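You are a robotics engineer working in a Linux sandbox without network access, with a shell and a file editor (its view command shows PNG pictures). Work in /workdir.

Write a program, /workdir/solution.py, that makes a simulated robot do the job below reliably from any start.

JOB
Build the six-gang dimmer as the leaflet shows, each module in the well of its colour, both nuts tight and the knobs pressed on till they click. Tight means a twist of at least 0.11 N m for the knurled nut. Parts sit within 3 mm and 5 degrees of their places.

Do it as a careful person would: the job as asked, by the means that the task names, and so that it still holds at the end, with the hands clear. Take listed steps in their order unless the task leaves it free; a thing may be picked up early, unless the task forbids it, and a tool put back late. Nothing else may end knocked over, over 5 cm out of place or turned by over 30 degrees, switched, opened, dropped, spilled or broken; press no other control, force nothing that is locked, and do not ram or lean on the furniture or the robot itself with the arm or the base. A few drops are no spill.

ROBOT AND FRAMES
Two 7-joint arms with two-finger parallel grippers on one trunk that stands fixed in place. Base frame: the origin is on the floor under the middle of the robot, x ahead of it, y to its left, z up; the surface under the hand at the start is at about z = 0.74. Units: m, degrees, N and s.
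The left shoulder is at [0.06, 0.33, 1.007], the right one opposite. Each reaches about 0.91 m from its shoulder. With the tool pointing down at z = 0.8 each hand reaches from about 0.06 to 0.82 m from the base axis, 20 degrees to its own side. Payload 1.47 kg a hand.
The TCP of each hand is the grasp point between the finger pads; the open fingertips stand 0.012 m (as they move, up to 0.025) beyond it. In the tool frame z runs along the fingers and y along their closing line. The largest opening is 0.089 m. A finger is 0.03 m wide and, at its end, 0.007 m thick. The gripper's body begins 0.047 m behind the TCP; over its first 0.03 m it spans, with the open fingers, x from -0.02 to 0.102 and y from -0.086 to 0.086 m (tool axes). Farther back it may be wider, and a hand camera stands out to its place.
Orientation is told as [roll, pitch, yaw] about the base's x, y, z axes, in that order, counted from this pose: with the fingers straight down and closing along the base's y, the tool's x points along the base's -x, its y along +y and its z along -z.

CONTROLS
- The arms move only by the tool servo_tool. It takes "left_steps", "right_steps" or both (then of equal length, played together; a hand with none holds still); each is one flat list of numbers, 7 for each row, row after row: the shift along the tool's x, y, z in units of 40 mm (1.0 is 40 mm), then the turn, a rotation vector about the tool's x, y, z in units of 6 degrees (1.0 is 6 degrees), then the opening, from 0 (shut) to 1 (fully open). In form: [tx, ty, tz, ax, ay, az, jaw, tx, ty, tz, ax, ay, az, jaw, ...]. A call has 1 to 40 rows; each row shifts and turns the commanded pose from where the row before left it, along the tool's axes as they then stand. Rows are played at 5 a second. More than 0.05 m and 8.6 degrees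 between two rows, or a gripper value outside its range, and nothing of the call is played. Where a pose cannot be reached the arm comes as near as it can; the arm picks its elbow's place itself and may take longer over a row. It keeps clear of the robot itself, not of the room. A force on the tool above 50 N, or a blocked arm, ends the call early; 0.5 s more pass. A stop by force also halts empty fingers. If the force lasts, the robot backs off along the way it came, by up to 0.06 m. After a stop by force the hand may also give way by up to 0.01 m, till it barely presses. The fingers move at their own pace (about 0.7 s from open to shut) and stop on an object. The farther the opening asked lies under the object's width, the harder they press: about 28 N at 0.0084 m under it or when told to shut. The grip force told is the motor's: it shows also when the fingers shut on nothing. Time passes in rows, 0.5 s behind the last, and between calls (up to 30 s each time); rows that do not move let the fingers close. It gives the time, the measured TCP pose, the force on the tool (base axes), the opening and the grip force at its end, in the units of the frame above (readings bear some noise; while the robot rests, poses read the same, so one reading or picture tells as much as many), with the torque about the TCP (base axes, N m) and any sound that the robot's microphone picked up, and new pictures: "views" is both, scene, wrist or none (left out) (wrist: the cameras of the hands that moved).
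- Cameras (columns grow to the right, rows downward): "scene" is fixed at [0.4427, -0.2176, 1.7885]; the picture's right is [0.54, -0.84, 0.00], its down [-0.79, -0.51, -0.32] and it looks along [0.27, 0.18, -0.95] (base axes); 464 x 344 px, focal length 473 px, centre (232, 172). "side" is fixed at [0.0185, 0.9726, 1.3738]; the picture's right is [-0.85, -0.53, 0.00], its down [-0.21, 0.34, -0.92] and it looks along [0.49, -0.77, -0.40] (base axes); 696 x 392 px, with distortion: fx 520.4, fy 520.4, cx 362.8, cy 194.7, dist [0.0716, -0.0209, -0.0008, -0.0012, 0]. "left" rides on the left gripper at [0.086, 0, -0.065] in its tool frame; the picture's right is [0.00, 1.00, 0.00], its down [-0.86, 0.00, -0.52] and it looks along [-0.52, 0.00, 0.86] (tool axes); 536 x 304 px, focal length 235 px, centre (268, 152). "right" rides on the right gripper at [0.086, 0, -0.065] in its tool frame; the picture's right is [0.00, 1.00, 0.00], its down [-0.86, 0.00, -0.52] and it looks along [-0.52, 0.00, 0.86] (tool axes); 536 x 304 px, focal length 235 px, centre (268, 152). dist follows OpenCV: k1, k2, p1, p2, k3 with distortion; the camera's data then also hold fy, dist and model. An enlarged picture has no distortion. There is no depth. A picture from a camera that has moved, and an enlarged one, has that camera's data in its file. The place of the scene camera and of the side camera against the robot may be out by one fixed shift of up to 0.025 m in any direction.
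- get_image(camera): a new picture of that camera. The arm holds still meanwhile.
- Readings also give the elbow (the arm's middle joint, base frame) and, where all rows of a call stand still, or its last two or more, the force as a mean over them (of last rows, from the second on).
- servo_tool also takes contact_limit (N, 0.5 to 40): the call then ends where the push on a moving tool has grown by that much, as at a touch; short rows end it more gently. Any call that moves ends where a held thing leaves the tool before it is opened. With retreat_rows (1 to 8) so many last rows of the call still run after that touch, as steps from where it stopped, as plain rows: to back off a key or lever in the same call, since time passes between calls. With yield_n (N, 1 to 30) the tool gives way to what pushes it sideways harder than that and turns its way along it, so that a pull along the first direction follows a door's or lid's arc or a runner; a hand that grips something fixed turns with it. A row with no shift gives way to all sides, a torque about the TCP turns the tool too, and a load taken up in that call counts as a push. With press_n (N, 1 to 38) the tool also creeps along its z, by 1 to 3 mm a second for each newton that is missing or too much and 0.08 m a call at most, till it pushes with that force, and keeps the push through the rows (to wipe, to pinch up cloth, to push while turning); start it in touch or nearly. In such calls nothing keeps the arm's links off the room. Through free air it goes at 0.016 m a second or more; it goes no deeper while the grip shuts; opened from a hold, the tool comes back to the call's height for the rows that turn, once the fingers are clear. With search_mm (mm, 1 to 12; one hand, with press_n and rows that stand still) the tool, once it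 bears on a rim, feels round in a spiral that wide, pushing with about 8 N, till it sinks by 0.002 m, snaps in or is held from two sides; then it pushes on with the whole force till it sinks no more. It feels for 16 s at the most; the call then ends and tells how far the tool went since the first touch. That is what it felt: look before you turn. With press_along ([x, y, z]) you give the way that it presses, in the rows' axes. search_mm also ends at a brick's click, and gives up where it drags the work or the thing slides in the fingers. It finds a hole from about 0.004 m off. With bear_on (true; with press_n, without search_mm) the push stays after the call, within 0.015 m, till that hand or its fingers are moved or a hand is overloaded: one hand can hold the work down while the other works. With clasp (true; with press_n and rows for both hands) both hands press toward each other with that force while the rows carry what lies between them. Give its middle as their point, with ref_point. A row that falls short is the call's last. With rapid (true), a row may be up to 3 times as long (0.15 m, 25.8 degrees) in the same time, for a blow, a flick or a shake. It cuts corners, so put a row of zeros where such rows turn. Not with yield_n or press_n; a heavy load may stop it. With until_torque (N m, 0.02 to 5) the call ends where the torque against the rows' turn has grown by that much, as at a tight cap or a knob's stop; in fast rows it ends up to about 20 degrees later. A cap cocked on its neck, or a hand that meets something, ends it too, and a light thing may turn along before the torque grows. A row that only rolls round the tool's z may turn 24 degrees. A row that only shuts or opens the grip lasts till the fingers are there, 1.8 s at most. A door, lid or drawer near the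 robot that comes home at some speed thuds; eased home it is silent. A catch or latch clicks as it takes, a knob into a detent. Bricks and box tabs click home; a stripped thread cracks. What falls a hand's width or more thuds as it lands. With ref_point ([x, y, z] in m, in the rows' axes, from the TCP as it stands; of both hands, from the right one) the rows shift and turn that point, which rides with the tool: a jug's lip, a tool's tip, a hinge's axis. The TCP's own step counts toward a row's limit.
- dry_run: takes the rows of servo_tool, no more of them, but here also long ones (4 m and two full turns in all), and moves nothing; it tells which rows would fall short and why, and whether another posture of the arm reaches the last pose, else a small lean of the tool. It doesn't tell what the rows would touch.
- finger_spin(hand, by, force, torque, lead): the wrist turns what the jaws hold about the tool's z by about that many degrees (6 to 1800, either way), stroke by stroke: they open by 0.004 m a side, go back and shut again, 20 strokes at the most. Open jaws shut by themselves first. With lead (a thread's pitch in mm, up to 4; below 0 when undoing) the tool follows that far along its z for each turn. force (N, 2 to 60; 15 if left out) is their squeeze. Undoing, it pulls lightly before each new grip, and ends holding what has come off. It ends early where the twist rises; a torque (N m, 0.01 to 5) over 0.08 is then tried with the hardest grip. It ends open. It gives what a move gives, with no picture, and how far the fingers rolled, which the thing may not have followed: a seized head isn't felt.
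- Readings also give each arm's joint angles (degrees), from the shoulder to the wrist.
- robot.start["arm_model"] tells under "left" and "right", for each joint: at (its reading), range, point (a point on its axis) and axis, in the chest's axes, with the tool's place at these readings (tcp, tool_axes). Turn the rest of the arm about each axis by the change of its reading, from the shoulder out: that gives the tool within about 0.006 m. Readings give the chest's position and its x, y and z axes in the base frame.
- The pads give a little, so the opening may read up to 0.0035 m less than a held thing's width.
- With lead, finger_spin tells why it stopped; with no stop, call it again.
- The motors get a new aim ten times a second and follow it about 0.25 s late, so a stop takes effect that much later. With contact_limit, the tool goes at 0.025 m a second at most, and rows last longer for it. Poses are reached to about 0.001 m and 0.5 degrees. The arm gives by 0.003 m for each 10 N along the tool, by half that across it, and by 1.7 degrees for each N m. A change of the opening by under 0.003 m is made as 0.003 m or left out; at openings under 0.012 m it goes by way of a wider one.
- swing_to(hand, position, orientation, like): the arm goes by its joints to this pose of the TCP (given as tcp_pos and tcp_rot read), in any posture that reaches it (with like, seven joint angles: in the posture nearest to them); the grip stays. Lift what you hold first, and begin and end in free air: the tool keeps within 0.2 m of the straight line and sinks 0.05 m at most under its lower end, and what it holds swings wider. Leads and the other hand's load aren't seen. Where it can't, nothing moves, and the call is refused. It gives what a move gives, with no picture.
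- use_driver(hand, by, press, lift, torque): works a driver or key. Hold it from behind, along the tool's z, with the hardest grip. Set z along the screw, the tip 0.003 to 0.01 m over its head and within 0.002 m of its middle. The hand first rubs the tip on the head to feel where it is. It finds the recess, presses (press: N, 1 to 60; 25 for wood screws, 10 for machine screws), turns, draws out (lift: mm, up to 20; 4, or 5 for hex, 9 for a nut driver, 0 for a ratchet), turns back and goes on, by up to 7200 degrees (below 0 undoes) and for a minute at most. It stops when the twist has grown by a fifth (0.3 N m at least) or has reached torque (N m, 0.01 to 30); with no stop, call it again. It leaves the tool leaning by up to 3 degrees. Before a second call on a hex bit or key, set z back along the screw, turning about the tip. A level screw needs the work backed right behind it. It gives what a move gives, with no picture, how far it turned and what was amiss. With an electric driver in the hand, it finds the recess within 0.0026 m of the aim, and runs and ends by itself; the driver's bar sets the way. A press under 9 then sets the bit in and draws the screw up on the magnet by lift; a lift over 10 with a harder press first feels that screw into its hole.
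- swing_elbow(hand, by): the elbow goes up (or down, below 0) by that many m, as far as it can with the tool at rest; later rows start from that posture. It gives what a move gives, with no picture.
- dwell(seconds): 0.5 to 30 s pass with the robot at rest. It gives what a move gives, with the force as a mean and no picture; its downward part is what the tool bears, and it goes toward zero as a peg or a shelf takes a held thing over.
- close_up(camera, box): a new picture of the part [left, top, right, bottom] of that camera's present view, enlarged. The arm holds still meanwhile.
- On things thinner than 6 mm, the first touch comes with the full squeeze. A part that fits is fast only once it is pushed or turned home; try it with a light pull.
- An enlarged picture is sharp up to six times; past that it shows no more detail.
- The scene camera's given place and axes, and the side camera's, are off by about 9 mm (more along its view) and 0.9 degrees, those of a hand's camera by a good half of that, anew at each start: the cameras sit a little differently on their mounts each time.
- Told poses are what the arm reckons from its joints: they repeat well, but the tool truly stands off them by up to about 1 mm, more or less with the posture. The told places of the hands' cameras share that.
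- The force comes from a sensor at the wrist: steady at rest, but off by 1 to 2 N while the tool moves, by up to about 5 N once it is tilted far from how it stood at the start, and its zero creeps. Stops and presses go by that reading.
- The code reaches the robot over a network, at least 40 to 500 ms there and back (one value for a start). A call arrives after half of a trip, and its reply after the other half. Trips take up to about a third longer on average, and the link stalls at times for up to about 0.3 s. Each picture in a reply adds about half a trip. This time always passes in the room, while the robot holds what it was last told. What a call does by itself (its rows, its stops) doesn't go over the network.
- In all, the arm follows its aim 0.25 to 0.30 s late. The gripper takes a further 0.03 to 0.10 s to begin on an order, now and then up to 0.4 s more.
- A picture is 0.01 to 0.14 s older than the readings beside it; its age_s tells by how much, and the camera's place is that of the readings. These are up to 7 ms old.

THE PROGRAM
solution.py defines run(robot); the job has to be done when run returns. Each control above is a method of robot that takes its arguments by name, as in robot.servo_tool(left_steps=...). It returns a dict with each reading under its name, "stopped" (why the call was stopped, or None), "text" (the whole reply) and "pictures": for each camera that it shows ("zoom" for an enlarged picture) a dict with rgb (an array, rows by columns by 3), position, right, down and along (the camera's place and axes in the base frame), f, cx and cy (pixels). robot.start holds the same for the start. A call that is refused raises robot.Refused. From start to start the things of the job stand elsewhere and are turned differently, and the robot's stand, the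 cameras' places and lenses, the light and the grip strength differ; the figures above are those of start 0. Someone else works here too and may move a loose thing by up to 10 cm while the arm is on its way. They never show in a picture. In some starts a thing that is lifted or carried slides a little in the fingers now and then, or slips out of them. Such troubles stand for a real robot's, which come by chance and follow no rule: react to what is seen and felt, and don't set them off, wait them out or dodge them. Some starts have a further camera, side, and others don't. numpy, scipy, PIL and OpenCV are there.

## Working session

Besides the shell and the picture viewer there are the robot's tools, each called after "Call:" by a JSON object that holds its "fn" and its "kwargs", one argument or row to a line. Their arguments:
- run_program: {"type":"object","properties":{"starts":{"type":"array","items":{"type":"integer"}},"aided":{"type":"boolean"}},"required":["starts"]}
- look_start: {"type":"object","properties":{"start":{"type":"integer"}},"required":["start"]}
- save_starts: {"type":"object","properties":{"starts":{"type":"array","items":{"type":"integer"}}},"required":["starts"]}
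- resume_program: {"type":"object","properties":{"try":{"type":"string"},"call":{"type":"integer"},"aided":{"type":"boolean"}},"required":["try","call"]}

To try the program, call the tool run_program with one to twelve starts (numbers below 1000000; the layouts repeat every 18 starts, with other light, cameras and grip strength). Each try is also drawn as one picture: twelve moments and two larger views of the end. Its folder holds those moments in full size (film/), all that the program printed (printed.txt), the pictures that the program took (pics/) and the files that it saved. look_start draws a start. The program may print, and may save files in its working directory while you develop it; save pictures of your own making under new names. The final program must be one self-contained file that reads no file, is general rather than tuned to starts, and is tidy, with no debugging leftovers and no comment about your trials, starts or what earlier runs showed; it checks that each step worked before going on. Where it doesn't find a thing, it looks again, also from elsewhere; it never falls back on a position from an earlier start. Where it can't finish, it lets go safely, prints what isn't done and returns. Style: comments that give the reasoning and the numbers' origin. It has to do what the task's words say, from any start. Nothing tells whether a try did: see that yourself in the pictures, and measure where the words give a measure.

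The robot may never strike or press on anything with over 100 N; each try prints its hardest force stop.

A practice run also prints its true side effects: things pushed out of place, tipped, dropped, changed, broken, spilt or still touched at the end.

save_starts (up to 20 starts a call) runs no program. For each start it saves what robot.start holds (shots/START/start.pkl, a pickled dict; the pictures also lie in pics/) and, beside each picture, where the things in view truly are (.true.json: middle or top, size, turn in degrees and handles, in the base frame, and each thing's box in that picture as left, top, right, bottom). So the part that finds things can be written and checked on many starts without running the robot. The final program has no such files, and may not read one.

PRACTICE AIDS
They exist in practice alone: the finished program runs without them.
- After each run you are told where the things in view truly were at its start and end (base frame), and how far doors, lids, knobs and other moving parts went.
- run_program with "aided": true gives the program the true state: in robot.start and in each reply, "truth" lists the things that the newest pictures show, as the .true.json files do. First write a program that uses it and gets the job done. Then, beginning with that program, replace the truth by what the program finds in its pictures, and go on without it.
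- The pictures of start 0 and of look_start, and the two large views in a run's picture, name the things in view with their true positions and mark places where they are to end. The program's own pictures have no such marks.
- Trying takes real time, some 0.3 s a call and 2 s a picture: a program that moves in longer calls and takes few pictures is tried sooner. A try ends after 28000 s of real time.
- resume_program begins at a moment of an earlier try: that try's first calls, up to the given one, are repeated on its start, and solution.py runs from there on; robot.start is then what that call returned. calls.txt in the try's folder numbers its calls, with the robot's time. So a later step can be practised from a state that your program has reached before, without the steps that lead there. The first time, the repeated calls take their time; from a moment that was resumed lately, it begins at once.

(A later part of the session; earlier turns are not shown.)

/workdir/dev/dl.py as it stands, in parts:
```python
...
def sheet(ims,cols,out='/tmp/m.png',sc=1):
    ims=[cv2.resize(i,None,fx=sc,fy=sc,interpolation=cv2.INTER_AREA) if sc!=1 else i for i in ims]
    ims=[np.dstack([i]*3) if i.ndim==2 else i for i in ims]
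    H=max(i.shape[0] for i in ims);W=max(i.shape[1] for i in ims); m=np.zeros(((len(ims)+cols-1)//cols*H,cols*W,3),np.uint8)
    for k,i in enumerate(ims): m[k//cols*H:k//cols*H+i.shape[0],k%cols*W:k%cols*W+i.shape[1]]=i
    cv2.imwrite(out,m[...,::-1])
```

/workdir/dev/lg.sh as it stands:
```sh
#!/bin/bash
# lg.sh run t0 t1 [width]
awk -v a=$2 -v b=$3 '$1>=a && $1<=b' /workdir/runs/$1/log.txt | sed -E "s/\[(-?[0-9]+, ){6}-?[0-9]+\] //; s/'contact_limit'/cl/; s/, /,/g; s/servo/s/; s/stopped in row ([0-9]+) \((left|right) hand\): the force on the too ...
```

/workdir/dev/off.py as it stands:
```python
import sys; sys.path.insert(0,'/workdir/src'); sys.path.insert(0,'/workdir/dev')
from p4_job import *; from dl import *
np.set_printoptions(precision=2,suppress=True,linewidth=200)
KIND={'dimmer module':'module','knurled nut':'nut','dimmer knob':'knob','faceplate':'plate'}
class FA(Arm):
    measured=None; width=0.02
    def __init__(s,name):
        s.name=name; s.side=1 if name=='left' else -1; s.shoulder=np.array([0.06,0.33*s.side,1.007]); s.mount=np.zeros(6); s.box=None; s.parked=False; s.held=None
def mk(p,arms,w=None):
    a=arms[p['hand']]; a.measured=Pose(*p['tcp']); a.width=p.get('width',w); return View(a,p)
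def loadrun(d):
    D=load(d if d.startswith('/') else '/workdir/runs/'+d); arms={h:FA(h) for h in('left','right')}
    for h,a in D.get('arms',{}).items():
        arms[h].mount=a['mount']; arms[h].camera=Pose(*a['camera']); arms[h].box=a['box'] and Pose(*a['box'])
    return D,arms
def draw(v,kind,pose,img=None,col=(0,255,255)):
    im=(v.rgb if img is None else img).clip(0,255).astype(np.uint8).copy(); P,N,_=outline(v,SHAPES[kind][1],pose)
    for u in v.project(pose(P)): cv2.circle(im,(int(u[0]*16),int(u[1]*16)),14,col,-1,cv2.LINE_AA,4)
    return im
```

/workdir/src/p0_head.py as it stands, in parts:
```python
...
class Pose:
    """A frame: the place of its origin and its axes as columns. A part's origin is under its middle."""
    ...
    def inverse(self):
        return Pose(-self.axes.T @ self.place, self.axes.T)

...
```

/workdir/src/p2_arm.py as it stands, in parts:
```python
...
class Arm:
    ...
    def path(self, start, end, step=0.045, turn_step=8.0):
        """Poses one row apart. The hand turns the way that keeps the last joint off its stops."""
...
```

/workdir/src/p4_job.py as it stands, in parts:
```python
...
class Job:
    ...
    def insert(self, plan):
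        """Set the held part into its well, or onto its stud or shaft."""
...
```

View /workdir/start0/pics/000_scene.png

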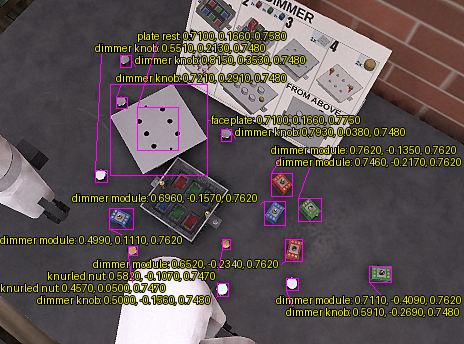

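```bash
cd /workdir; for r in 0 2 3 8 12; do echo == $r; grep -nE "FIT [0-9]+ nut|PLAN .* nut|SETBACK|finge" runs/022_start$r/log.txt | sed -E "s/\[(-?[0-9]+, ){6}-?[0-9]+\] //; s/, /,/g" | cut -c1-260 | head -30; done
```

```text
== 0
127: 266.6 handle/take SETBACK the fingers did not find the module
151: 304.0 handle/inspect SETBACK there is no module at [ 0.65 -0.24]
174: 336.8 handle/inspect SETBACK there is no knob at [ 0.61 -0.08]
203: 375.1 fit_plate SETBACK the plate is not seated
216: 391.1 fit_plate SETBACK the fingers did not find the plate's holes
230: 407.3 fit_plate SETBACK the fingers did not find the plate's holes
== 2
53: 139.9 handle/take SETBACK the fingers did not find the module
217: 447.5 handle PLAN right nut None [623.6,-194.8] lean 0 w 0.018 facing 75 cost 1.2 clear 7.5 [61.0,0.0] 0
219: 451.9 handle/inspect FIT 60 nut q 0.86 [622.9,-196.3,740.0] yaw 0.0 d [0.3,0.8,0.0] [0.0,0.0,0.0]
220: 451.9 handle PLAN right nut None [622.9,-196.3] lean 0 w 0.018 facing 75 cost 4.2 clear 8.6 [61.0,0.0] 0
226: 466.0 insert/see_held FIT 61 nut q 0.45 [659.3,-18.8,804.9] yaw 90.0 d [-0.5,0.2,-0.0] [0.0,0.0,0.0]
230: 492.0 handle/tighten_nut #216 r finge 0 {'by': 360,'force': 15,'torque': 0.13,'lead': 0.8} [660.3,-18.3,807.1] [0.0,-0.1,89.5] F [0.2,0.0,0.1] w 28.2 ['fingers rolled: 360.0','strokes: 3']
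233: 557.4 handle/tighten_nut #219 r finge 0 {'by': 1800,'force': 15,'torque': 0.13,'lead': 0.8} [660.3,-18.2,803.2] [0.4,-0.7,39.7] F [0.0,0.0,0.1] w 28.2 ['fingers rolled: 1130.0','strokes: 7']
236: 610.8 handle/tighten_nut #222 r finge 0 {'by': 1800,'force': 15,'torque': 0.13,'lead': 0.8} [660.5,-18.6,803.3] [-0.1,-0.2,146.8] F [0.2,0.2,0.0] w 27.5 ['fingers rolled: 674.0','strokes: 6','stopped: the twist at the wrist rose to the torque asked for']
239: 623.4 handle/tighten_nut #225 r finge 0 {'by': 90,'force': 15,'torque': 0.19,'lead': 0.8} [660.5,-18.3,804.1] [0.2,-0.1,-179.7] F [0.0,-0.1,0.2] w 28.2 ['fingers rolled: 90.0','strokes: 2']
241: 625.5 handle/tighten_nut SETBACK the nut does not get tight
245: 628.9 handle PLAN right nut None [809.5,-55.2] lean 35 w 0.018 facing 0 cost 6.0 clear 12.3 None None
247: 633.1 handle/inspect FIT 63 nut q 0.95 [805.1,-55.0,740.0] yaw 0.0 d [-0.4,0.1,0.0] [0.0,0.0,0.0]
248: 633.1 handle PLAN right nut None [805.1,-55.0] lean 35 w 0.018 facing 0 cost 9.0 clear 8.0 None None
260: 659.9 handle PLAN right nut None [600.0,-240.0] lean 0 w 0.018 facing 4 cost 0.7 clear 26.7 [61.0,0.0] 0
262: 662.5 handle/inspect FIT 65 nut q 0.93 [600.9,-240.6,740.0] yaw 0.0 d [0.8,-0.1,0.0] [0.0,0.0,0.0]
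263: 662.5 handle PLAN right nut None [600.9,-240.6] lean 0 w 0.018 facing 15 cost 3.7 clear 26.1 [61.0,0.0] 0
269: 677.7 insert/see_held FIT 66 nut q 0.37 [659.3,-18.5,805.3] yaw 90.0 d [0.3,0.4,0.0] [0.0,0.0,0.0]
270: 677.7 insert/see_held SETBACK the nut is not seen in the fingers
278: 693.7 handle PLAN right nut None [600.0,-240.0] lean 0 w 0.018 facing 15 cost 3.7 clear 25.6 [61.0,0.0] 0
280: 695.5 handle/inspect FIT 68 nut q 0.91 [601.1,-239.6,740.0] yaw 0.0 d [1.1,0.3,0.0] [0.0,0.0,0.0]
281: 695.5 handle PLAN right nut None [601.1,-239.6] lean 0 w 0.018 facing 15 cost 6.7 clear 25.2 [61.0,0.0] 0
287: 710.5 insert/see_held FIT 69 nut q 0.47 [659.5,-19.0,805.2] yaw 89.7 d [0.1,0.3,-0.0] [0.0,0.0,0.0]
292: 734.0 handle/insert SETBACK the nut does not go in
302: 753.0 handle PLAN right nut None [600.0,-240.0] lean 0 w 0.018 facing 15 cost 6.7 clear 25.6 [61.0,0.0] 0
304: 754.8 handle/inspect FIT 71 nut q 0.93 [599.9,-240.3,740.0] yaw 0.0 d [0.6,0.3,0.0] [0.0,0.0,0.0]
305: 754.8 handle PLAN right nut None [599.9,-240.3] lean 0 w 0.018 facing 15 cost 9.7 clear 25.9 [61.0,0.0] 0
311: 769.8 insert/see_held FIT 72 nut q 0.42 [659.3,-19.1,805.4] yaw 89.7 d [0.2,0.3,-0.0] [0.0,0.0,0.0]
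315: 792.1 handle/insert SETBACK the nut does not go in
325: 811.7 handle PLAN right nut None [600.0,-240.0] lean 0 w 0.018 facing 15 cost 9.7 clear 25.6 [61.0,0.0] 0
327: 813.5 handle/inspect FIT 74 nut q 0.93 [600.0,-240.9,740.0] yaw 0.0 d [1.0,0.1,0.0] [0.0,0.0,0.0]
== 3
86: 181.8 handle/inspect SETBACK there is no module at [ 0.65 -0.58]
97: 195.7 travel/rise SETBACK stopped in row 4 (right hand): the held thing left the tool; the commanded pose is now the measured one
132: 263.8 handle/inspect SETBACK there is no module at [ 0.75 -0.59]
218: 417.6 handle PLAN left nut None [741.9,148.7] lean 0 w 0.018 facing 345 cost 1.7 clear 21.5 [-61.0,0.0] 180
220: 421.9 handle/inspect FIT 68 nut q 1.00 [741.1,147.5,740.0] yaw 0.0 d [0.6,0.1,0.0] [0.0,0.0,0.0]
221: 421.9 handle PLAN left nut None [741.1,147.5] lean 0 w 0.018 facing 345 cost 4.7 clear 20.8 [-61.0,0.0] 180
227: 435.1 insert/see_held FIT 69 nut q 1.00 [610.9,11.3,805.5] yaw -90.3 d [-2.5,0.3,0.1] [0.0,0.0,0.0]
231: 459.5 handle/tighten_nut #225 l finge 0 {'by': 360,'force': 15,'torque': 0.13,'lead': 0.8} [611.2,7.7,808.2] [-0.1,0.0,149.9] F [0.2,0.7,0.0] w 3.9 ['fingers rolled: 120.0','strokes: 2','stopped: the grip shut on nothing']
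234: 465.0 handle/tighten_nut #228 l finge 0 {'by': 1800,'force': 15,'torque': 0.13,'lead': 0.8} [610.3,7.4,810.0] [0.0,0.0,89.4] F [-0.6,-0.2,0.0] w 0.0 ['fingers rolled: 0.0','strokes: 0','stopped: the jaws are shut,and hold nothing']
237: 497.0 handle/tighten_nut #231 l finge 0 {'by': 1800,'force': 15,'torque': 0.13,'lead': 0.8} [610.6,7.1,809.9] [0.1,0.1,-120.3] F [-0.4,-0.1,0.5] w 0.0 ['fingers rolled: 120.0','strokes: 2','stopped: the grip shut on nothing']
240: 503.2 handle/tighten_nut #234 l finge 0 {'by': 1800,'force': 15,'torque': 0.13,'lead': 0.8} [610.3,7.1,810.0] [0.1,0.0,89.7] F [-0.3,0.0,0.0] w 0.0 ['fingers rolled: 0.0','strokes: 0','stopped: the jaws are shut,and hold nothing']
243: 507.9 handle/tighten_nut #237 l finge 0 {'by': 1800,'force': 15,'torque': 0.13,'lead': 0.8} [610.3,7.2,810.0] [0.1,0.0,89.7] F [-0.3,0.1,-0.1] w 0.0 ['fingers rolled: 0.0','strokes: 0','stopped: the jaws are shut,and hold nothing']
246: 509.9 handle/tighten_nut SETBACK the nut does not get tight
259: 540.6 handle SETBACK no part that is needed could be taken; looked over the table again
262: 543.5 handle PLAN left nut None [696.3,301.2] lean 0 w 0.018 facing 0 cost 1.1 clear 14.5 [-61.0,0.0] 180
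265: 551.1 handle/inspect FIT 79 nut q 1.00 [695.2,302.0,740.0] yaw 0.0 d [0.8,-0.1,0.0] [0.0,0.0,0.0]
266: 551.1 handle PLAN left nut None [695.2,302.0] lean 0 w 0.018 facing 0 cost 3.6 clear 13.3 [-61.0,0.0] 180
272: 564.7 insert/see_held FIT 80 nut q 0.95 [610.5,10.3,805.5] yaw -90.3 d [-0.9,0.1,-0.1] [0.0,0.0,0.0]
276: 598.0 handle/tighten_nut #273 l finge 0 {'by': 360,'force': 15,'torque': 0.13,'lead': 0.8} [610.3,9.5,809.7] [0.0,0.0,89.4] F [-0.3,0.1,-0.1] w 28.0 ['fingers rolled: 360.0','strokes: 4']
279: 660.5 handle/tighten_nut #276 l finge 0 {'by': 1800,'force': 15,'torque': 0.13,'lead': 0.8} [610.7,8.6,802.2] [0.5,-0.4,-31.0] F [-0.3,0.0,-0.1] w 27.7 ['fingers rolled: 1020.0','strokes: 7']
282: 729.3 handle/tighten_nut #279 l finge 0 {'by': 1800,'force': 15,'torque': 0.13,'lead': 0.8} [610.4,8.6,802.8] [0.0,-0.5,120.1] F [-0.1,0.0,-0.1] w 27.7 ['fingers rolled: 925.0','strokes: 8','stopped: the twist at the wrist rose to the torque asked for']
285: 745.2 handle/tighten_nut #282 l finge 0 {'by': 90,'force': 15,'torque': 0.19,'lead': 0.8} [610.3,9.3,804.3] [0.0,0.0,71.0] F [-0.3,-0.1,0.0] w 27.7 ['fingers rolled: 45.0','strokes: 2','stopped: the twist at the wrist rose to the torque asked for']
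303: 784.6 handle SETBACK no part that is needed could be taken; looked over the table again
== 8
69: 149.8 handle/inspect SETBACK there is no module at [ 0.64 -0.56]
241: 450.7 handle PLAN left nut None [717.3,124.0] lean 0 w 0.018 facing 0 cost 1.3 clear 6.1 [-61.0,0.0] 180
243: 455.4 handle/inspect FIT 62 nut q 0.95 [717.1,123.6,740.0] yaw 0.0 d [0.9,0.3,0.0] [0.0,0.0,0.0]
244: 455.4 handle PLAN left nut None [717.1,123.6] lean 0 w 0.018 facing 0 cost 4.4 clear 5.8 [-61.0,0.0] 180
250: 469.0 insert/see_held FIT 63 nut q 0.89 [611.3,61.2,805.7] yaw -90.5 d [-1.0,0.5,-0.1] [0.0,0.0,0.0]
254: 501.8 handle/tighten_nut #239 l finge 0 {'by': 360,'force': 15,'torque': 0.13,'lead': 0.8} [611.2,60.0,806.2] [0.1,0.0,88.9] F [-0.7,-0.1,0.2] w 27.7 ['fingers rolled: 360.0','strokes: 4']
257: 563.4 handle/tighten_nut #242 l finge 0 {'by': 1800,'force': 15,'torque': 0.13,'lead': 0.8} [610.3,60.4,801.7] [0.4,0.3,-31.1] F [-0.3,0.3,0.2] w 27.4 ['fingers rolled: 1020.0','strokes: 7']
260: 622.3 handle/tighten_nut #245 l finge 0 {'by': 1800,'force': 15,'torque': 0.13,'lead': 0.8} [611.2,60.6,801.8] [0.1,0.0,75.1] F [0.1,-0.2,0.2] w 27.4 ['fingers rolled: 764.0','strokes: 7','stopped: the twist at the wrist rose to the torque asked for']
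263: 640.6 handle/tighten_nut #248 l finge 0 {'by': 90,'force': 15,'torque': 0.19,'lead': 0.8} [611.1,60.0,803.8] [0.1,-0.1,-6.8] F [-0.2,0.2,0.1] w 27.7 ['fingers rolled: 90.0','strokes: 3']
265: 642.2 handle/tighten_nut SETBACK the nut does not get tight
269: 645.2 handle PLAN left nut None [805.8,-43.8] lean 45 w 0.018 facing 330 cost 6.3 clear 17.7 None None
271: 648.2 handle/inspect FIT 65 nut q 0.93 [807.3,-43.3,740.0] yaw 0.0 d [-0.4,0.0,0.0] [0.0,0.0,0.0]
272: 648.2 handle PLAN left nut None [807.3,-43.3] lean 45 w 0.018 facing 330 cost 9.3 clear 16.4 None None
284: 671.7 handle PLAN left nut None [520.0,-80.0] lean 0 w 0.018 facing 315 cost 0.7 clear 29.8 [-61.0,0.0] 180
286: 674.1 handle/inspect FIT 67 nut q 0.95 [520.4,-78.9,740.0] yaw 0.0 d [0.3,-0.4,0.0] [0.0,0.0,0.0]
287: 674.1 handle PLAN left nut None [520.4,-78.9] lean 0 w 0.018 facing 315 cost 3.7 clear 30.0 [-61.0,0.0] 180
293: 686.2 insert/see_held FIT 68 nut q 0.47 [611.1,61.5,806.2] yaw -90.3 d [-0.2,0.4,0.0] [0.0,0.0,0.0]
298: 708.2 handle/insert SETBACK the nut does not go in
308: 724.1 handle PLAN left nut None [520.0,-80.0] lean 0 w 0.018 facing 315 cost 3.7 clear 30.7 [-61.0,0.0] 180
310: 725.6 handle/inspect FIT 70 nut q 0.98 [520.5,-81.3,740.0] yaw 0.0 d [0.4,-0.4,0.0] [0.0,0.0,0.0]
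311: 725.6 handle PLAN left nut None [520.5,-81.3] lean 0 w 0.018 facing 315 cost 6.7 clear 31.0 [-61.0,0.0] 180
317: 737.9 insert/see_held FIT 71 nut q 0.58 [610.8,61.2,805.1] yaw -90.4 d [-0.7,0.4,-0.1] [0.0,0.0,0.0]
322: 759.8 handle/insert SETBACK the nut does not go in
332: 775.7 handle PLAN left nut None [520.0,-80.0] lean 0 w 0.018 facing 315 cost 6.7 clear 30.7 [-61.0,0.0] 180
334: 777.2 handle/inspect FIT 73 nut q 0.98 [520.6,-80.4,740.0] yaw 0.0 d [0.3,-0.3,0.0] [0.0,0.0,0.0]
335: 777.2 handle PLAN left nut None [520.6,-80.4] lean 0 w 0.018 facing 315 cost 9.7 clear 30.6 [-61.0,0.0] 180
341: 789.3 insert/see_held FIT 74 nut q 0.58 [611.4,61.5,805.1] yaw -90.5 d [-0.8,0.5,-0.0] [0.0,0.0,0.0]
346: 811.3 handle/insert SETBACK the nut does not go in
356: 827.3 handle PLAN left nut None [520.0,-80.0] lean 0 w 0.018 facing 315 cost 9.7 clear 30.7 [-61.0,0.0] 180
358: 828.7 handle/inspect FIT 76 nut q 0.98 [520.2,-80.0,740.0] yaw 0.0 d [0.2,-0.6,0.0] [0.0,0.0,0.0]
== 12
180: 330.9 handle PLAN left nut None [545.1,-97.6] lean 0 w 0.018 facing 345 cost 0.9 clear 7.1 [61.0,0.0] 180
182: 335.2 handle/inspect FIT 54 nut q 0.98 [544.4,-97.9,740.0] yaw 0.0 d [0.7,-0.2,0.0] [0.0,0.0,0.0]
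183: 335.2 handle PLAN left nut None [544.4,-97.9] lean 0 w 0.018 facing 345 cost 3.9 clear 7.6 [61.0,0.0] 180
189: 348.1 insert/see_held FIT 55 nut q 1.00 [659.3,31.3,805.9] yaw -89.6 d [-0.9,-0.2,-0.1] [0.0,0.0,0.0]
193: 372.1 handle/tighten_nut #186 l finge 0 {'by': 360,'force': 15,'torque': 0.13,'lead': 0.8} [661.9,27.9,810.2] [-0.1,0.0,170.3] F [0.3,-0.2,0.2] w 0.0 ['fingers rolled: 100.0','strokes: 2','stopped: the grip shut on nothing']
196: 377.8 handle/tighten_nut #189 l finge 0 {'by': 1800,'force': 15,'torque': 0.13,'lead': 0.8} [661.0,28.6,809.2] [-0.1,0.0,90.3] F [0.2,-0.1,0.3] w 0.0 ['fingers rolled: 0.0','strokes: 0','stopped: the jaws are shut,and hold nothing']
199: 382.4 handle/tighten_nut #192 l finge 0 {'by': 1800,'force': 15,'torque': 0.13,'lead': 0.8} [661.1,28.6,809.2] [-0.1,0.0,90.3] F [0.3,-0.3,0.1] w 0.0 ['fingers rolled: 0.0','strokes: 0','stopped: the jaws are shut,and hold nothing']
202: 387.3 handle/tighten_nut #195 l finge 0 {'by': 1800,'force': 15,'torque': 0.13,'lead': 0.8} [660.9,28.6,809.2] [0.0,-0.3,90.3] F [0.4,-0.4,0.2] w 0.0 ['fingers rolled: 0.0','strokes: 0','stopped: the jaws are shut,and hold nothing']
205: 391.9 handle/tighten_nut #198 l finge 0 {'by': 1800,'force': 15,'torque': 0.13,'lead': 0.8} [661.1,28.8,809.2] [0.3,0.1,90.3] F [0.3,-0.2,0.3] w 0.0 ['fingers rolled: 0.0','strokes: 0','stopped: the jaws are shut,and hold nothing']
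208: 394.4 handle/tighten_nut SETBACK the nut does not get tight
212: 397.3 handle PLAN right nut None [760.0,-460.0] lean 0 w 0.018 facing 345 cost 2.9 clear 77.7 [-61.0,0.0] 0
216: 405.8 handle/inspect FIT 57 nut q 0.98 [759.7,-457.6,740.0] yaw 0.0 d [-2.0,-0.9,0.0] [0.0,0.0,0.0]
217: 405.8 handle PLAN right nut None [759.7,-457.6] lean 0 w 0.018 facing 345 cost 5.3 clear 78.0 [-61.0,0.0] 0
223: 419.6 insert/see_held FIT 58 nut q 0.75 [661.9,-94.5,805.6] yaw 90.7 d [-2.8,-0.2,0.1] [0.0,0.0,0.0]
228: 449.2 handle/tighten_nut #218 r finge 0 {'by': 360,'force': 15,'torque': 0.13,'lead': 0.8} [659.8,-91.0,807.1] [0.4,-0.1,90.1] F [-0.4,-0.2,-0.4] w 27.9 ['fingers rolled: 360.0','strokes: 3']
231: 513.9 handle/tighten_nut #221 r finge 0 {'by': 1800,'force': 15,'torque': 0.13,'lead': 0.8} [659.3,-91.0,801.6] [0.1,-0.3,30.9] F [-0.4,-0.2,-0.4] w 27.5 ['fingers rolled: 1140.0','strokes: 7']
234: 565.4 handle/tighten_nut #224 r finge 0 {'by': 1800,'force': 15,'torque': 0.13,'lead': 0.8} [660.0,-90.9,802.1] [0.6,0.4,178.6] F [-0.3,-0.1,-0.5] w 27.9 ['fingers rolled: 686.0','strokes: 6','stopped: the twist at the wrist rose to the torque asked for']
237: 584.2 handle/tighten_nut #227 r finge 0 {'by': 90,'force': 15,'torque': 0.19,'lead': 0.8} [658.6,-91.1,803.8] [-0.3,-0.1,179.5] F [-0.4,-0.3,-0.2] w 27.5 ['fingers rolled: 90.0','strokes: 3']
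239: 585.8 handle/tighten_nut SETBACK the nut does not get tight
254: 617.8 handle SETBACK no part that is needed could be taken; looked over the table again
257: 620.7 handle PLAN left nut None [708.6,124.7] lean 0 w 0.018 facing 345 cost 1.2 clear 14.9 [61.0,0.0] 180
261: 627.6 handle/inspect FIT 68 nut q 0.32 [706.0,127.5,740.0] yaw 0.0 d [0.2,1.4,0.0] [0.0,0.0,0.0]
262: 627.6 handle/inspect SETBACK there is no nut at [0.71 0.13]
274: 655.2 handle SETBACK no part that is needed could be taken; looked over the table again
277: 658.1 handle PLAN left nut None [703.2,123.2] lean 0 w 0.018 facing 345 cost 1.2 clear 15.0 [61.0,0.0] 180
280: 665.4 handle/inspect FIT 78 nut q 0.30 [706.2,127.4,740.0] yaw 0.0 d [0.3,1.5,0.0] [0.0,0.0,0.0]
281: 665.4 handle/inspect SETBACK there is no nut at [0.71 0.13]
```

```bash
cd /workdir; cat > /tmp/a1.py <<'E'
import sys; sys.path.insert(0,'/workdir/dev')
from off import *
for r in ['022_start2','022_start3','022_start8','022_start12']:
    D,arms=loadrun(r)
    for i,p in enumerate(D['pics']):
        for f in p['fits']:
            if f['kind'] in('nut',):
                T=[t for t in (p['truth'] or []) if 'nut' in t['name']]
                if not T: continue
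                pose=Pose(*f['pose']); st=Pose(*f['start']); tcp=Pose(*p['tcp'])
                key=[k for k in T[0] if k in('centre','middle','center')][0]
                t=min(T,key=lambda t:np.linalg.norm(np.array(t[key])-pose.place))
                c=np.array(t[key])
                print(r,i,p['tag'][-16:],'q %.2f'%f['q'],'fit-truth',(pose((0,0,.00675))-c)*1000,'start-truth',(st((0,0,.00675))-c)*1000,'in tool: truth',tcp.inverse()(c)*1000,'fit',tcp.inverse()(pose((0,0,.00675)))*1000, t.get('tilt'))
print(T[0])
E
python /tmp/a1.py; dev/lg.sh 022_start3 421 460; dev/lg.sh 022_start12 335 373
```

```text
022_start2 60 handle/inspect q 0.86 fit-truth [-1.08 -0.31 -0.25] start-truth [-1.41 -1.09 -0.25] in tool: truth [ 18.95   0.41 112.8 ] fit [ 18.37  -0.56 113.05] 0
022_start2 61 /insert/see_held q 0.45 fit-truth [ 0.32 -0.83 -0.36] start-truth [ 0.53 -0.35 -0.35] in tool: truth [ 1.   -0.53 19.4 ] fit [ 0.17 -0.21 19.76] 0
022_start2 63 handle/inspect q 0.95 fit-truth [ 0.1  -0.04 -0.25] start-truth [ 0.52 -0.1  -0.25] in tool: truth [ 20.06  -0.18 111.7 ] fit [ 19.99  -0.14 111.97] 0
022_start2 65 handle/inspect q 0.93 fit-truth [-0.11  0.44 -0.25] start-truth [-0.93  0.52 -0.25] in tool: truth [ 19.64   0.14 112.63] fit [ 19.56  -0.31 112.88] 0
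022_start2 66 /insert/see_held q 0.37 fit-truth [ 0.24 -0.54  0.07] start-truth [ 0.67 -0.86  0.05] in tool: truth [-0.03 -0.67 19.8 ] fit [-0.57 -0.42 19.73] 0
022_start2 68 handle/inspect q 0.91 fit-truth [ 0.09  0.41 -0.25] start-truth [-1.04  0.11 -0.25] in tool: truth [ 20.03   0.51 112.93] fit [ 20.22   0.14 113.19] 0
022_start2 69 /insert/see_held q 0.47 fit-truth [-0.54 -0.04 -0.06] start-truth [-0.23 -0.14 -0.05] in tool: truth [ 0.1   0.23 19.2 ] fit [ 0.05 -0.3  19.26] 0
022_start2 71 handle/inspect q 0.93 fit-truth [-0.08 -0.3  -0.25] start-truth [-0.68 -0.61 -0.25] in tool: truth [ 19.6   -0.06 112.7 ] fit [ 19.44   0.21 112.95] 0
022_start2 72 /insert/see_held q 0.42 fit-truth [ 0.26 -1.09  0.15] start-truth [ 0.53 -1.27  0.15] in tool: truth [ 0.13 -0.54 20.4 ] fit [-0.96 -0.27 20.25] 0
022_start2 74 handle/inspect q 0.93 fit-truth [-0.05  0.15 -0.25] start-truth [-1.    0.   -0.25] in tool: truth [ 19.58   0.98 112.5 ] fit [ 19.57   0.82 112.75] 0
022_start2 75 /insert/see_held q 0.47 fit-truth [ 0.06 -0.66  0.05] start-truth [ 0.37 -0.98  0.05] in tool: truth [ 0.87 -0.36 20.  ] fit [ 0.21 -0.31 19.95] 0
022_start3 68 handle/inspect q 1.00 fit-truth [ 0.15 -0.53 -0.25] start-truth [-0.42 -0.62 -0.25] in tool: truth [ 19.32   1.41 113.23] fit [ 19.6    1.89 113.48] 0
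022_start3 69 /insert/see_held q 1.00 fit-truth [ 0.84  2.32 -1.74] start-truth [ 0.5  -0.22 -1.85] in tool: truth [ 0.3  0.5 18.6] fit [-2.02 -0.32 20.35] 0
022_start3 79 handle/inspect q 1.00 fit-truth [ 0.15 -0.98 -0.25] start-truth [-0.7  -0.89 -0.25] in tool: truth [ 18.6  -1.8 112. ] fit [ 18.75  -0.82 112.25] 0
022_start3 80 /insert/see_held q 0.95 fit-truth [0.49 0.3  0.22] start-truth [ 0.4  -0.57  0.35] in tool: truth [-0.96  0.41 20.4 ] fit [-1.26 -0.08 20.18] 0
022_start8 62 handle/inspect q 0.95 fit-truth [ 1.09  1.58 -0.25] start-truth [ 0.2   1.31 -0.25] in tool: truth [ 18.91   1.44 113.34] fit [ 19.99  -0.15 113.58] 0
022_start8 63 /insert/see_held q 0.89 fit-truth [ 1.24  2.22 -0.57] start-truth [ 0.77  1.25 -0.45] in tool: truth [ 1.11  0.76 19.6 ] fit [-1.12 -0.46 20.17] 0
022_start8 65 handle/inspect q 0.93 fit-truth [ 2.26  1.7  -0.25] start-truth [ 2.67  1.67 -0.25] in tool: truth [ 23.43   1.57 113.94] fit [ 24.19  -1.03 114.78] 0
022_start8 67 handle/inspect q 0.95 fit-truth [ 1.4   1.12 -0.25] start-truth [ 1.11  1.56 -0.25] in tool: truth [ 19.76   0.89 114.  ] fit [ 19.96  -0.9  114.25] 0
022_start8 68 /insert/see_held q 0.47 fit-truth [ 1.16  1.44 -0.05] start-truth [ 0.73  1.25 -0.05] in tool: truth [ 1.18  0.72 20.7 ] fit [-0.27 -0.43 20.75] 0
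022_start8 70 handle/inspect q 0.98 fit-truth [ 1.5   0.73 -0.25] start-truth [ 1.07  1.1  -0.25] in tool: truth [ 20.77   2.19 112.96] fit [ 21.32   0.62 113.21] 0
022_start8 71 /insert/see_held q 0.58 fit-truth [ 1.76  1.21 -0.13] start-truth [ 1.4   0.53 -0.05] in tool: truth [ 0.14  1.4  19.2 ] fit [-1.08 -0.35 19.34] 0
022_start8 73 handle/inspect q 0.98 fit-truth [ 1.59  0.62 -0.25] start-truth [ 1.29  0.87 -0.25] in tool: truth [ 20.61   1.77 112.82] fit [ 21.3    0.22 113.08] 0
022_start8 74 /insert/see_held q 0.58 fit-truth [ 1.44  1.49 -0.18] start-truth [ 0.93  0.69 -0.15] in tool: truth [ 1.24  0.92 19.21] fit [-0.26 -0.51 19.37] 0
022_start8 76 handle/inspect q 0.98 fit-truth [ 1.24  0.97 -0.25] start-truth [ 1.    1.57 -0.25] in tool: truth [ 20.63   2.12 113.26] fit [ 20.83   0.56 113.51] 0
022_start8 77 /insert/see_held q 0.74 fit-truth [ 1.88  1.77 -0.51] start-truth [ 1.43  0.43 -0.45] in tool: truth [ 0.62  1.43 19.8 ] fit [-1.17 -0.43 20.31] 0
022_start12 54 handle/inspect q 0.98 fit-truth [ 0.4  -0.86 -0.25] start-truth [-0.26 -0.62 -0.25] in tool: truth [ 18.84   0.28 113.07] fit [ 19.45   1.01 113.32] 0
022_start12 55 /insert/see_held q 1.00 fit-truth [ 0.31  0.24 -0.32] start-truth [ 0.53 -0.62 -0.25] in tool: truth [-0.77  0.53 19.3 ] fit [-1.01  0.22 19.63] 0
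022_start12 57 handle/inspect q 0.98 fit-truth [-0.28 -0.63 -0.25] start-truth [ 1.69  0.22 -0.25] in tool: truth [ 18.1   -3.22 114.05] fit [ 17.98  -2.53 114.31] 0
022_start12 58 /insert/see_held q 0.75 fit-truth [-0.16 -2.5   0.34] start-truth [-0.42  0.33  0.25] in tool: truth [-0.67  0.42 20.9 ] fit [-3.16  0.23 20.57] 0
022_start12 68 handle/inspect q 0.32 fit-truth [-1.02  0.52 -2.25] start-truth [-1.19 -0.92 -2.25] in tool: truth [ 18.22  -1.41 111.41] fit [ 17.11  -1.65 113.66] 86
022_start12 78 handle/inspect q 0.30 fit-truth [-0.78  0.41 -2.25] start-truth [-1.08 -1.11 -2.25] in tool: truth [ 23.06  -4.66 111.08] fit [ 22.21  -4.85 113.33] 86
{'name': 'knurled nut', 'centre': [0.66, -0.091, 0.783], 'size': [0.018, 0.018, 0.014], 'yaw': -62.0, 'tilt': 0, 'foot_top_z': [0.776, 0.79]}
 421.9 look/travel #213 l s 14 [722.4,154.0,860.2] [-0.2,0.1,165.1] F [-0.5,0.0,0.0] w 29.7 
 421.9 handle/inspect FIT 68 nut q 1.00 [741.1,147.5,740.0] yaw 0.0 d [0.6,0.1,0.0] [0.0,0.0,0.0]
 421.9 handle PLAN left nut None [741.1,147.5] lean 0 w 0.018 facing 345 cost 4.7 clear 20.8 [-61.0,0.0] 180
 424.1 take/travel #216 l s 4 [740.7,148.2,834.2] [-0.2,0.1,165.1] F [-0.3,-0.1,0.0] w 29.7 
 428.2 handle/take #217 l s 17 {cl: 5} [740.7,147.7,767.2] [-0.2,0.1,165.0] F [-0.3,0.1,0.2] w 29.7 
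 429.5 handle/take #218 l s 2 [740.6,147.6,767.2] [-0.1,0.1,165.0] F [-0.4,0.1,0.3] w 17.6 
 431.8 travel/rise #219 l s 8 [741.0,147.6,833.1] [-0.1,0.1,165.1] F [-0.4,0.1,-0.2] w 17.6 
 435.1 insert/travel #220 l s 13 [610.4,9.3,832.6] [-0.3,0.0,89.7] F [-0.2,0.0,-0.3] w 17.6 
 435.1 insert/see_held FIT 69 nut q 1.00 [610.9,11.3,805.5] yaw -90.3 d [-2.5,0.3,0.1] [0.0,0.0,0.0]
 436.9 handle/insert #222 l s 4 [609.9,6.3,832.3] [-0.3,0.0,89.8] F [-0.2,0.1,-0.3] w 17.6 
 438.5 handle/insert #223 l s 4 {cl: 4.0} [609.4,6.7,816.6] [-0.2,0.0,89.7] F [-0.3,0.1,-0.2] w 17.6 
 440.8 handle/insert #224 l s 8 {cl: 4.0} [610.0,6.4,810.5] [-0.3,0.0,89.8] F [-0.1,-0.1,0.4] w 17.6 ["TOUCH 8
 459.5 handle/tighten_nut #225 l finge 0 {'by': 360,'force': 15,'torque': 0.13,'lead': 0.8} [611.2,7.7,808.2] [-0.1,0.0,149.9] F [0.2,0.7,0.0] w 3.9 ['fingers rolled: 120.0','strokes: 2','stopped: the
 335.2 look/travel #174 l s 14 [525.4,-92.1,860.0] [-0.2,0.2,164.9] F [0.1,-0.1,0.3] w 29.6 
 335.2 handle/inspect FIT 54 nut q 0.98 [544.4,-97.9,740.0] yaw 0.0 d [0.7,-0.2,0.0] [0.0,0.0,0.0]
 335.2 handle PLAN left nut None [544.4,-97.9] lean 0 w 0.018 facing 345 cost 3.9 clear 7.6 [61.0,0.0] 180
 337.3 take/travel #177 l s 4 [543.9,-97.9,832.3] [-0.2,0.2,164.9] F [0.1,-0.1,-0.1] w 29.6 
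 341.3 handle/take #178 l s 17 {cl: 5} [544.5,-98.1,766.1] [-0.2,0.2,164.9] F [0.3,-0.4,0.3] w 29.6 
 342.6 handle/take #179 l s 2 [544.5,-98.2,766.3] [0.2,-0.1,164.9] F [0.0,-0.3,0.4] w 18.0 
 344.8 travel/rise #180 l s 8 [544.5,-97.9,832.0] [0.2,-0.1,164.9] F [0.1,-0.3,-0.3] w 18.0 
 348.1 insert/travel #181 l s 13 [659.5,30.2,832.3] [-0.1,-0.1,90.4] F [0.4,-0.4,-0.4] w 18.0 
 348.1 insert/see_held FIT 55 nut q 1.00 [659.3,31.3,805.9] yaw -89.6 d [-0.9,-0.2,-0.1] [0.0,0.0,0.0]
 349.8 handle/insert #183 l s 4 [660.0,29.3,832.3] [-0.1,-0.1,90.5] F [0.0,-0.4,0.0] w 18.0 
 351.2 handle/insert #184 l s 4 {cl: 4.0} [660.2,29.7,816.1] [-0.1,-0.1,90.5] F [0.3,0.0,-0.2] w 18.0 
 353.6 handle/insert #185 l s 8 {cl: 4.0} [660.0,30.0,807.7] [0.0,-0.2,90.5] F [-1.4,1.4,-2.4] w 18.0 ["TOUCH 8
 372.1 handle/tighten_nut #186 l finge 0 {'by': 360,'force': 15,'torque': 0.13,'lead': 0.8} [661.9,27.9,810.2] [-0.1,0.0,170.3] F [0.3,-0.2,0.2] w 0.0 ['fingers rolled: 100.0','strokes: 2','stopped: t
```

```bash
cd /workdir; cat > /tmp/a2.py <<'E'
import sys; sys.path.insert(0,'/workdir/dev')
from off import *
ims=[]
for r,i in [('022_start3',69),('022_start3',80),('022_start12',55),('022_start12',58),('022_start8',63),('022_start2',61)]:
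    D,arms=loadrun(r); p=D['pics'][i]; v=mk(p,arms); f=p['fits'][0]
    im=draw(v,'nut',Pose(*f['pose']),draw(v,'nut',Pose(*f['start']),p['rgb'].astype(np.float32),(255,0,255)))
    ims.append(np.uint8(im)[:, 100:436])
sheet(ims,3,sc=1.5)
E
python /tmp/a2.py
```

```text
(no output)
```

View /tmp/m.png

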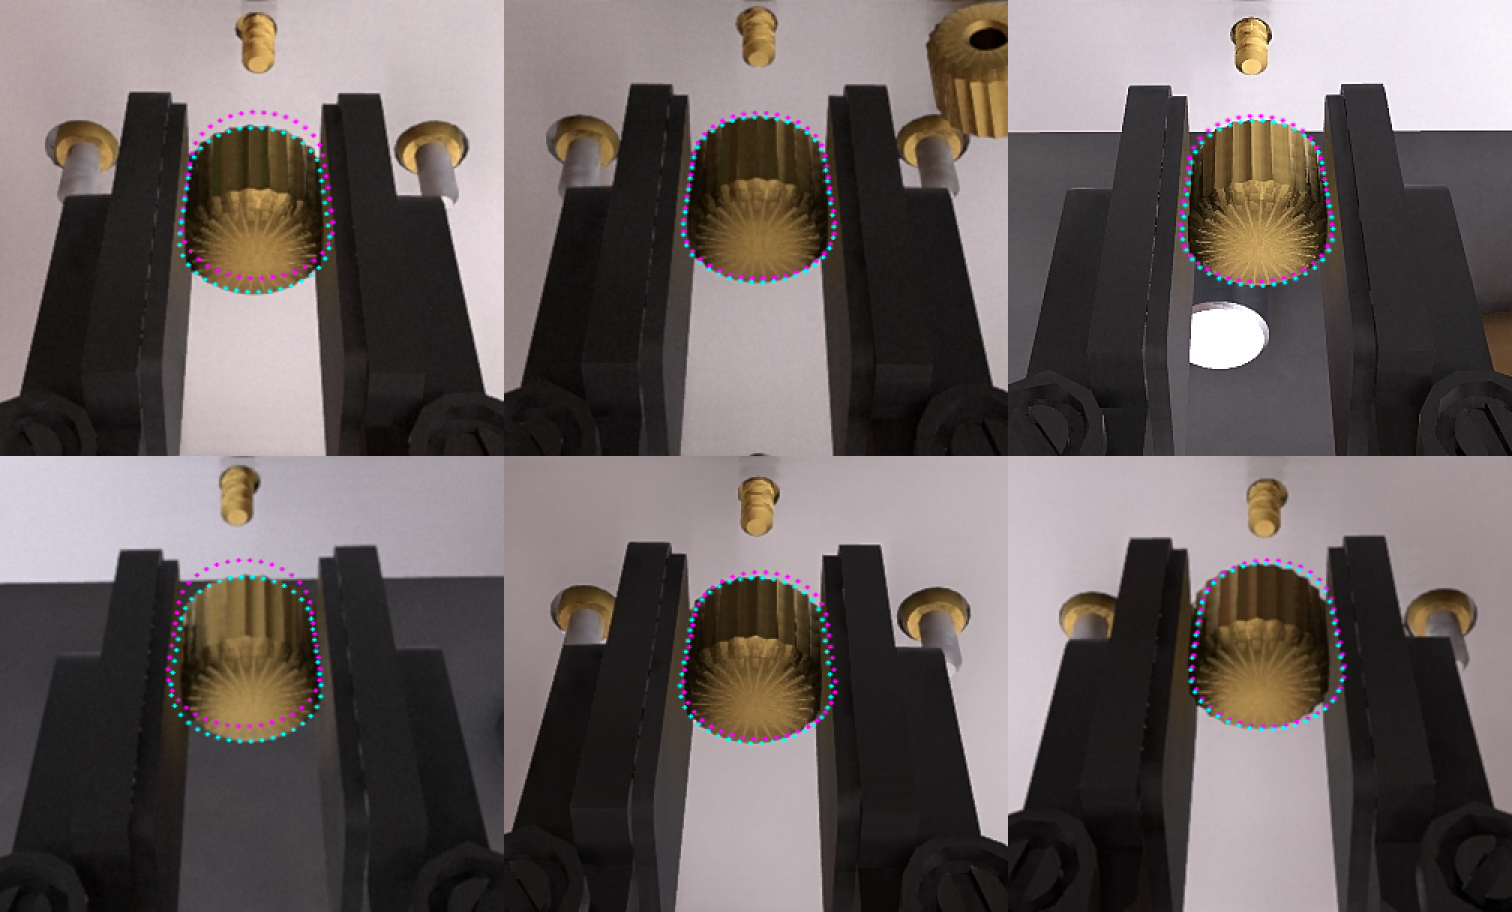

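```bash
cd /workdir; sed -n 180,192p runs/022_start12/calls.txt | cut -c1-250; grep -n "#185\|#186" runs/022_start12/log.txt | cut -c1-600; cat dev/xl2.py | head -60; ls runs/022_start12 runs/022_start12/film
```

```text
180 342.6 s servo_tool
181 344.8 s servo_tool
182 348.1 s servo_tool
183 348.2 s close_up
184 349.8 s servo_tool
185 351.2 s servo_tool
186 353.6 s servo_tool
187 372.1 s finger_spin
188 373.5 s servo_tool
189 375.6 s servo_tool
190 377.8 s finger_spin
191 378.6 s servo_tool
192 380.3 s servo_tool
192: 353.6 handle/insert #185 l servo 8 {'contact_limit': 4.0} [660.0, 30.0, 807.7] [0.0, -0.2, 90.5] F [-1.4, 1.4, -2.4] w 18.0 [42, 53, -24, 69, 21, 63, -73] ["stopped in row 8 (left hand): the force on the tool changed by as much as was asked; the commanded pose now lies on the row's line, as far along as the tool got"]
193: 372.1 handle/tighten_nut #186 l finge 0 {'by': 360, 'force': 15, 'torque': 0.13, 'lead': 0.8} [661.9, 27.9, 810.2] [-0.1, 0.0, 170.3] F [0.3, -0.2, 0.2] w 0.0 [44, 54, -29, 67, 26, 65, 5] ['fingers rolled: 100.0', 'strokes: 2', 'stopped: the grip shut on nothing']
W=0.0888
def hand(a,t=0):
    A=az(a); s,c=math.sin(math.radians(t)),math.cos(math.radians(t)); return frame(A*s-UP*c,A*c+UP*s)
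class Y(X):
    """as X, but rows start from the commanded pose"""
    def __init__(s,robot):
        X.__init__(s,robot); s.aim={h:s.pose(h) for h in('left','right')}; s.k={h:1 for h in s.aim}
    def rows(s,h,p,R,jaw=None,step=0.04,dstep=8,n=None,frm=None): return X.rows(s,h,p,R,jaw,step,dstep,n,s.aim[h])
    def move(s,h,p,R=None,**kw):
        if R is None: R=s.aim[h][1]
        p=np.array(p,float); p0=s.aim[h][0]; r=X.move(s,h,p,R,**kw); m,Rm=s.pose(h)
        if 'out of reach' in r['text'] or 'press_n' in kw: s.sync(h)
        elif r['stopped'] and np.linalg.norm(p-p0)>1e-5:
            d=(p-p0)/np.linalg.norm(p-p0); s.aim[h]=(p0+d*((m-p0)@d),R)
        else:
            s.k[h]=min(s.k[h]+1,6); g=1/s.k[h]
            s.aim[h]=(p+g*(m-p),rv(g*Rot.from_matrix(Rm@R.T).as_rotvec())@R)
        return r
    def sync(s,h): s.aim[h]=s.pose(h); s.k[h]=1
    def show(s,h,tag=''):
        r=s.last
        extra=[l for l in r['text'].split('\n') if not l.startswith(('time_s','left_','right_','chest')) and 'joints allow' not in l and l!=r['stopped']]
        print('%.1f'%r['time_s'],h[0],tag,'|',r[h+'_tcp_pos'],r[h+'_tcp_rot'],'F',r[h+'_force'],'T',r[h+'_wrist_torque'],'w',r[h+'_grip_width'],r[h+'_grasp_force'],(r['stopped'] or '')[:70],extra or '')
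    def tell(s,name): print([(t['centre'],t['yaw'],t['tilt']) for t in s.things(name) if 'rest' not in t['name'] and abs(t['centre'][0]-.61)<.09 and abs(t['centre'][1]-.02)<.09])
runs/022_start12:
calls.txt
data.pkl
film
film.png
log.txt
pics
printed.txt
solution.py

runs/022_start12/film:
00_0s.png
01_26s.png
02_61s.png
03_86s.png
04_113s.png
05_144s.png
06_196s.png
07_251s.png
08_313s.png
09_392s.png
10_565s.png
11_672s.png
```

```bash
cd /workdir; cat > solution.py <<'E'
import numpy as np
def show(tag,r,h='left'):
    print(tag,'%.1f'%r['time_s'],r[h+'_tcp_pos'],r[h+'_tcp_rot'],'F',r[h+'_force'],'T',r[h+'_wrist_torque'],'w',r[h+'_grip_width'],r.get('stopped'),r.get('heard'),r.get('fingers rolled'),r.get('strokes'))
def nut(robot,h='left'):
    r=robot.close_up(camera=h,box=[200,130,336,240]); print('   ',[(t['centre'],t['yaw'],t['tilt']) for t in r.get('truth',[]) if 'nut' in t['name']])
def run(robot):
    show('start',robot.start); nut(robot)
    show('dwell',robot.dwell(seconds=1)); nut(robot)
    for k in range(4):
        show('spin',robot.finger_spin(hand='left',by=60,force=15,torque=0.13,lead=0.8)); nut(robot)
E
```

```text
(no output)
```

Call:
{"fn": "resume_program", "kwargs": {
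  "try": "022_start12",
  "call": 186,
  "aided": true
}}

```text
start 12: the program ran to its end; ended at 402 s after 11 calls; force stops 0; side effects: none; picture: runs/023_start12/film.png
truly, at the start (base frame, m): dimmer module middle [0.513, -0.053, 0.762], turned 95.0 degrees; dimmer module middle [0.581, -0.339, 0.762], turned 16.0 degrees; dimmer module middle [0.63, -0.168, 0.762], turned 159.0 degrees; dimmer module middle [0.823, -0.183, 0.762], turned 178.0 degrees; dimmer module middle [0.633, -0.451, 0.762], turned 88.0 degrees; dimmer module middle [0.804, -0.086, 0.762], turned -134.0 degrees; faceplate middle [0.546, 0.191, 0.775], turned -78.0 degrees; knurled nut middle [0.76, -0.457, 0.747], turned -147.0 degrees; knurled nut middle [0.544, -0.097, 0.747], turned -147.0 degrees; dimmer knob middle [0.543, 0.044, 0.748], turned 104.0 degrees; dimmer knob middle [0.735, -0.193, 0.748], turned -87.0 degrees; dimmer knob middle [0.528, -0.381, 0.748], turned -6.0 degrees; dimmer knob middle [0.668, 0.134, 0.748], turned -104.0 degrees; dimmer knob middle [0.798, 0.206, 0.748], turned -58.0 degrees; dimmer knob middle [0.756, 0.154, 0.748], turned -139.0 degrees; plate rest middle [0.546, 0.191, 0.758], turned -78.0 degrees
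truly, at the end (base frame, m): dimmer module middle [0.63, 0.006, 0.766], turned 91.0 degrees; dimmer module middle [0.63, -0.03, 0.766], turned 90.0 degrees; dimmer module middle [0.63, -0.065, 0.766], turned -89.0 degrees; dimmer module middle [0.69, 0.006, 0.766], turned -90.0 degrees; dimmer module middle [0.69, -0.03, 0.766], turned -89.0 degrees; dimmer module middle [0.69, -0.065, 0.766], turned -89.0 degrees; faceplate middle [0.66, -0.029, 0.773], turned -90.0 degrees; knurled nut middle [0.76, -0.457, 0.747], turned -147.0 degrees; knurled nut middle [0.66, 0.031, 0.788], turned -80.0 degrees; dimmer knob middle [0.543, 0.044, 0.748], turned 104.0 degrees; dimmer knob middle [0.735, -0.193, 0.748], turned -87.0 degrees; dimmer knob middle [0.528, -0.381, 0.748], turned -6.0 degrees; dimmer knob middle [0.668, 0.134, 0.748], turned -104.0 degrees; dimmer knob middle [0.798, 0.206, 0.748], turned -58.0 degrees; dimmer knob middle [0.756, 0.154, 0.748], turned -139.0 degrees; plate rest middle [0.546, 0.191, 0.758], turned -78.0 degrees
start 353.6 [0.6603, 0.0299, 0.8076] [0.0, -0.2, 90.5] F [-1.4, 1.4, -2.4] T [0.0, -0.02, 0.0] w 0.018 stopped in row 8 (left hand): the force on the tool changed by as much as was asked; the commanded pose now lies on the row's line, as far along as the tool got None None None
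    [([0.76, -0.457, 0.747], -147.0, 0), ([0.66, 0.031, 0.788], 140.0, 0)]
dwell 355.4 [0.6608, 0.029, 0.81] [-0.1, -0.1, 90.5] F [0.2, 0.8, 1.0] T [-0.01, 0.06, 0.0] w 0.018 None None None None
    [([0.76, -0.457, 0.747], -147.0, 0), ([0.661, 0.031, 0.79], 140.0, 0)]
spin 361.8 [0.6603, 0.0296, 0.8093] [-0.1, -0.1, 30.3] F [0.3, -0.2, 0.1] T [0.03, 0.05, 0.0] w 0.0279 None None 60.0 1
    [([0.76, -0.457, 0.747], -147.0, 0), ([0.66, 0.031, 0.788], 100.0, 0)]
spin 374.8 [0.66, 0.0309, 0.8092] [0.1, 0.0, 31.0] F [0.3, -0.1, -0.2] T [0.01, 0.03, 0.0] w 0.0269 None None 60.0 2
    [([0.76, -0.457, 0.747], -147.0, 0), ([0.66, 0.031, 0.788], 40.0, 0)]
spin 387.8 [0.6593, 0.0303, 0.8093] [0.0, -0.3, 32.3] F [0.2, -0.1, -0.1] T [0.01, 0.02, 0.0] w 0.0279 None None 60.0 2
    [([0.76, -0.457, 0.747], -147.0, 0), ([0.66, 0.031, 0.788], -20.0, 0)]
spin 401.5 [0.6599, 0.0309, 0.8091] [0.3, -0.1, 33.3] F [0.3, -0.4, 0.0] T [0.05, 0.04, 0.0] w 0.0275 None None 60.0 2
    [([0.76, -0.457, 0.747], -147.0, 0), ([0.66, 0.031, 0.788], -80.0, 0)]
```

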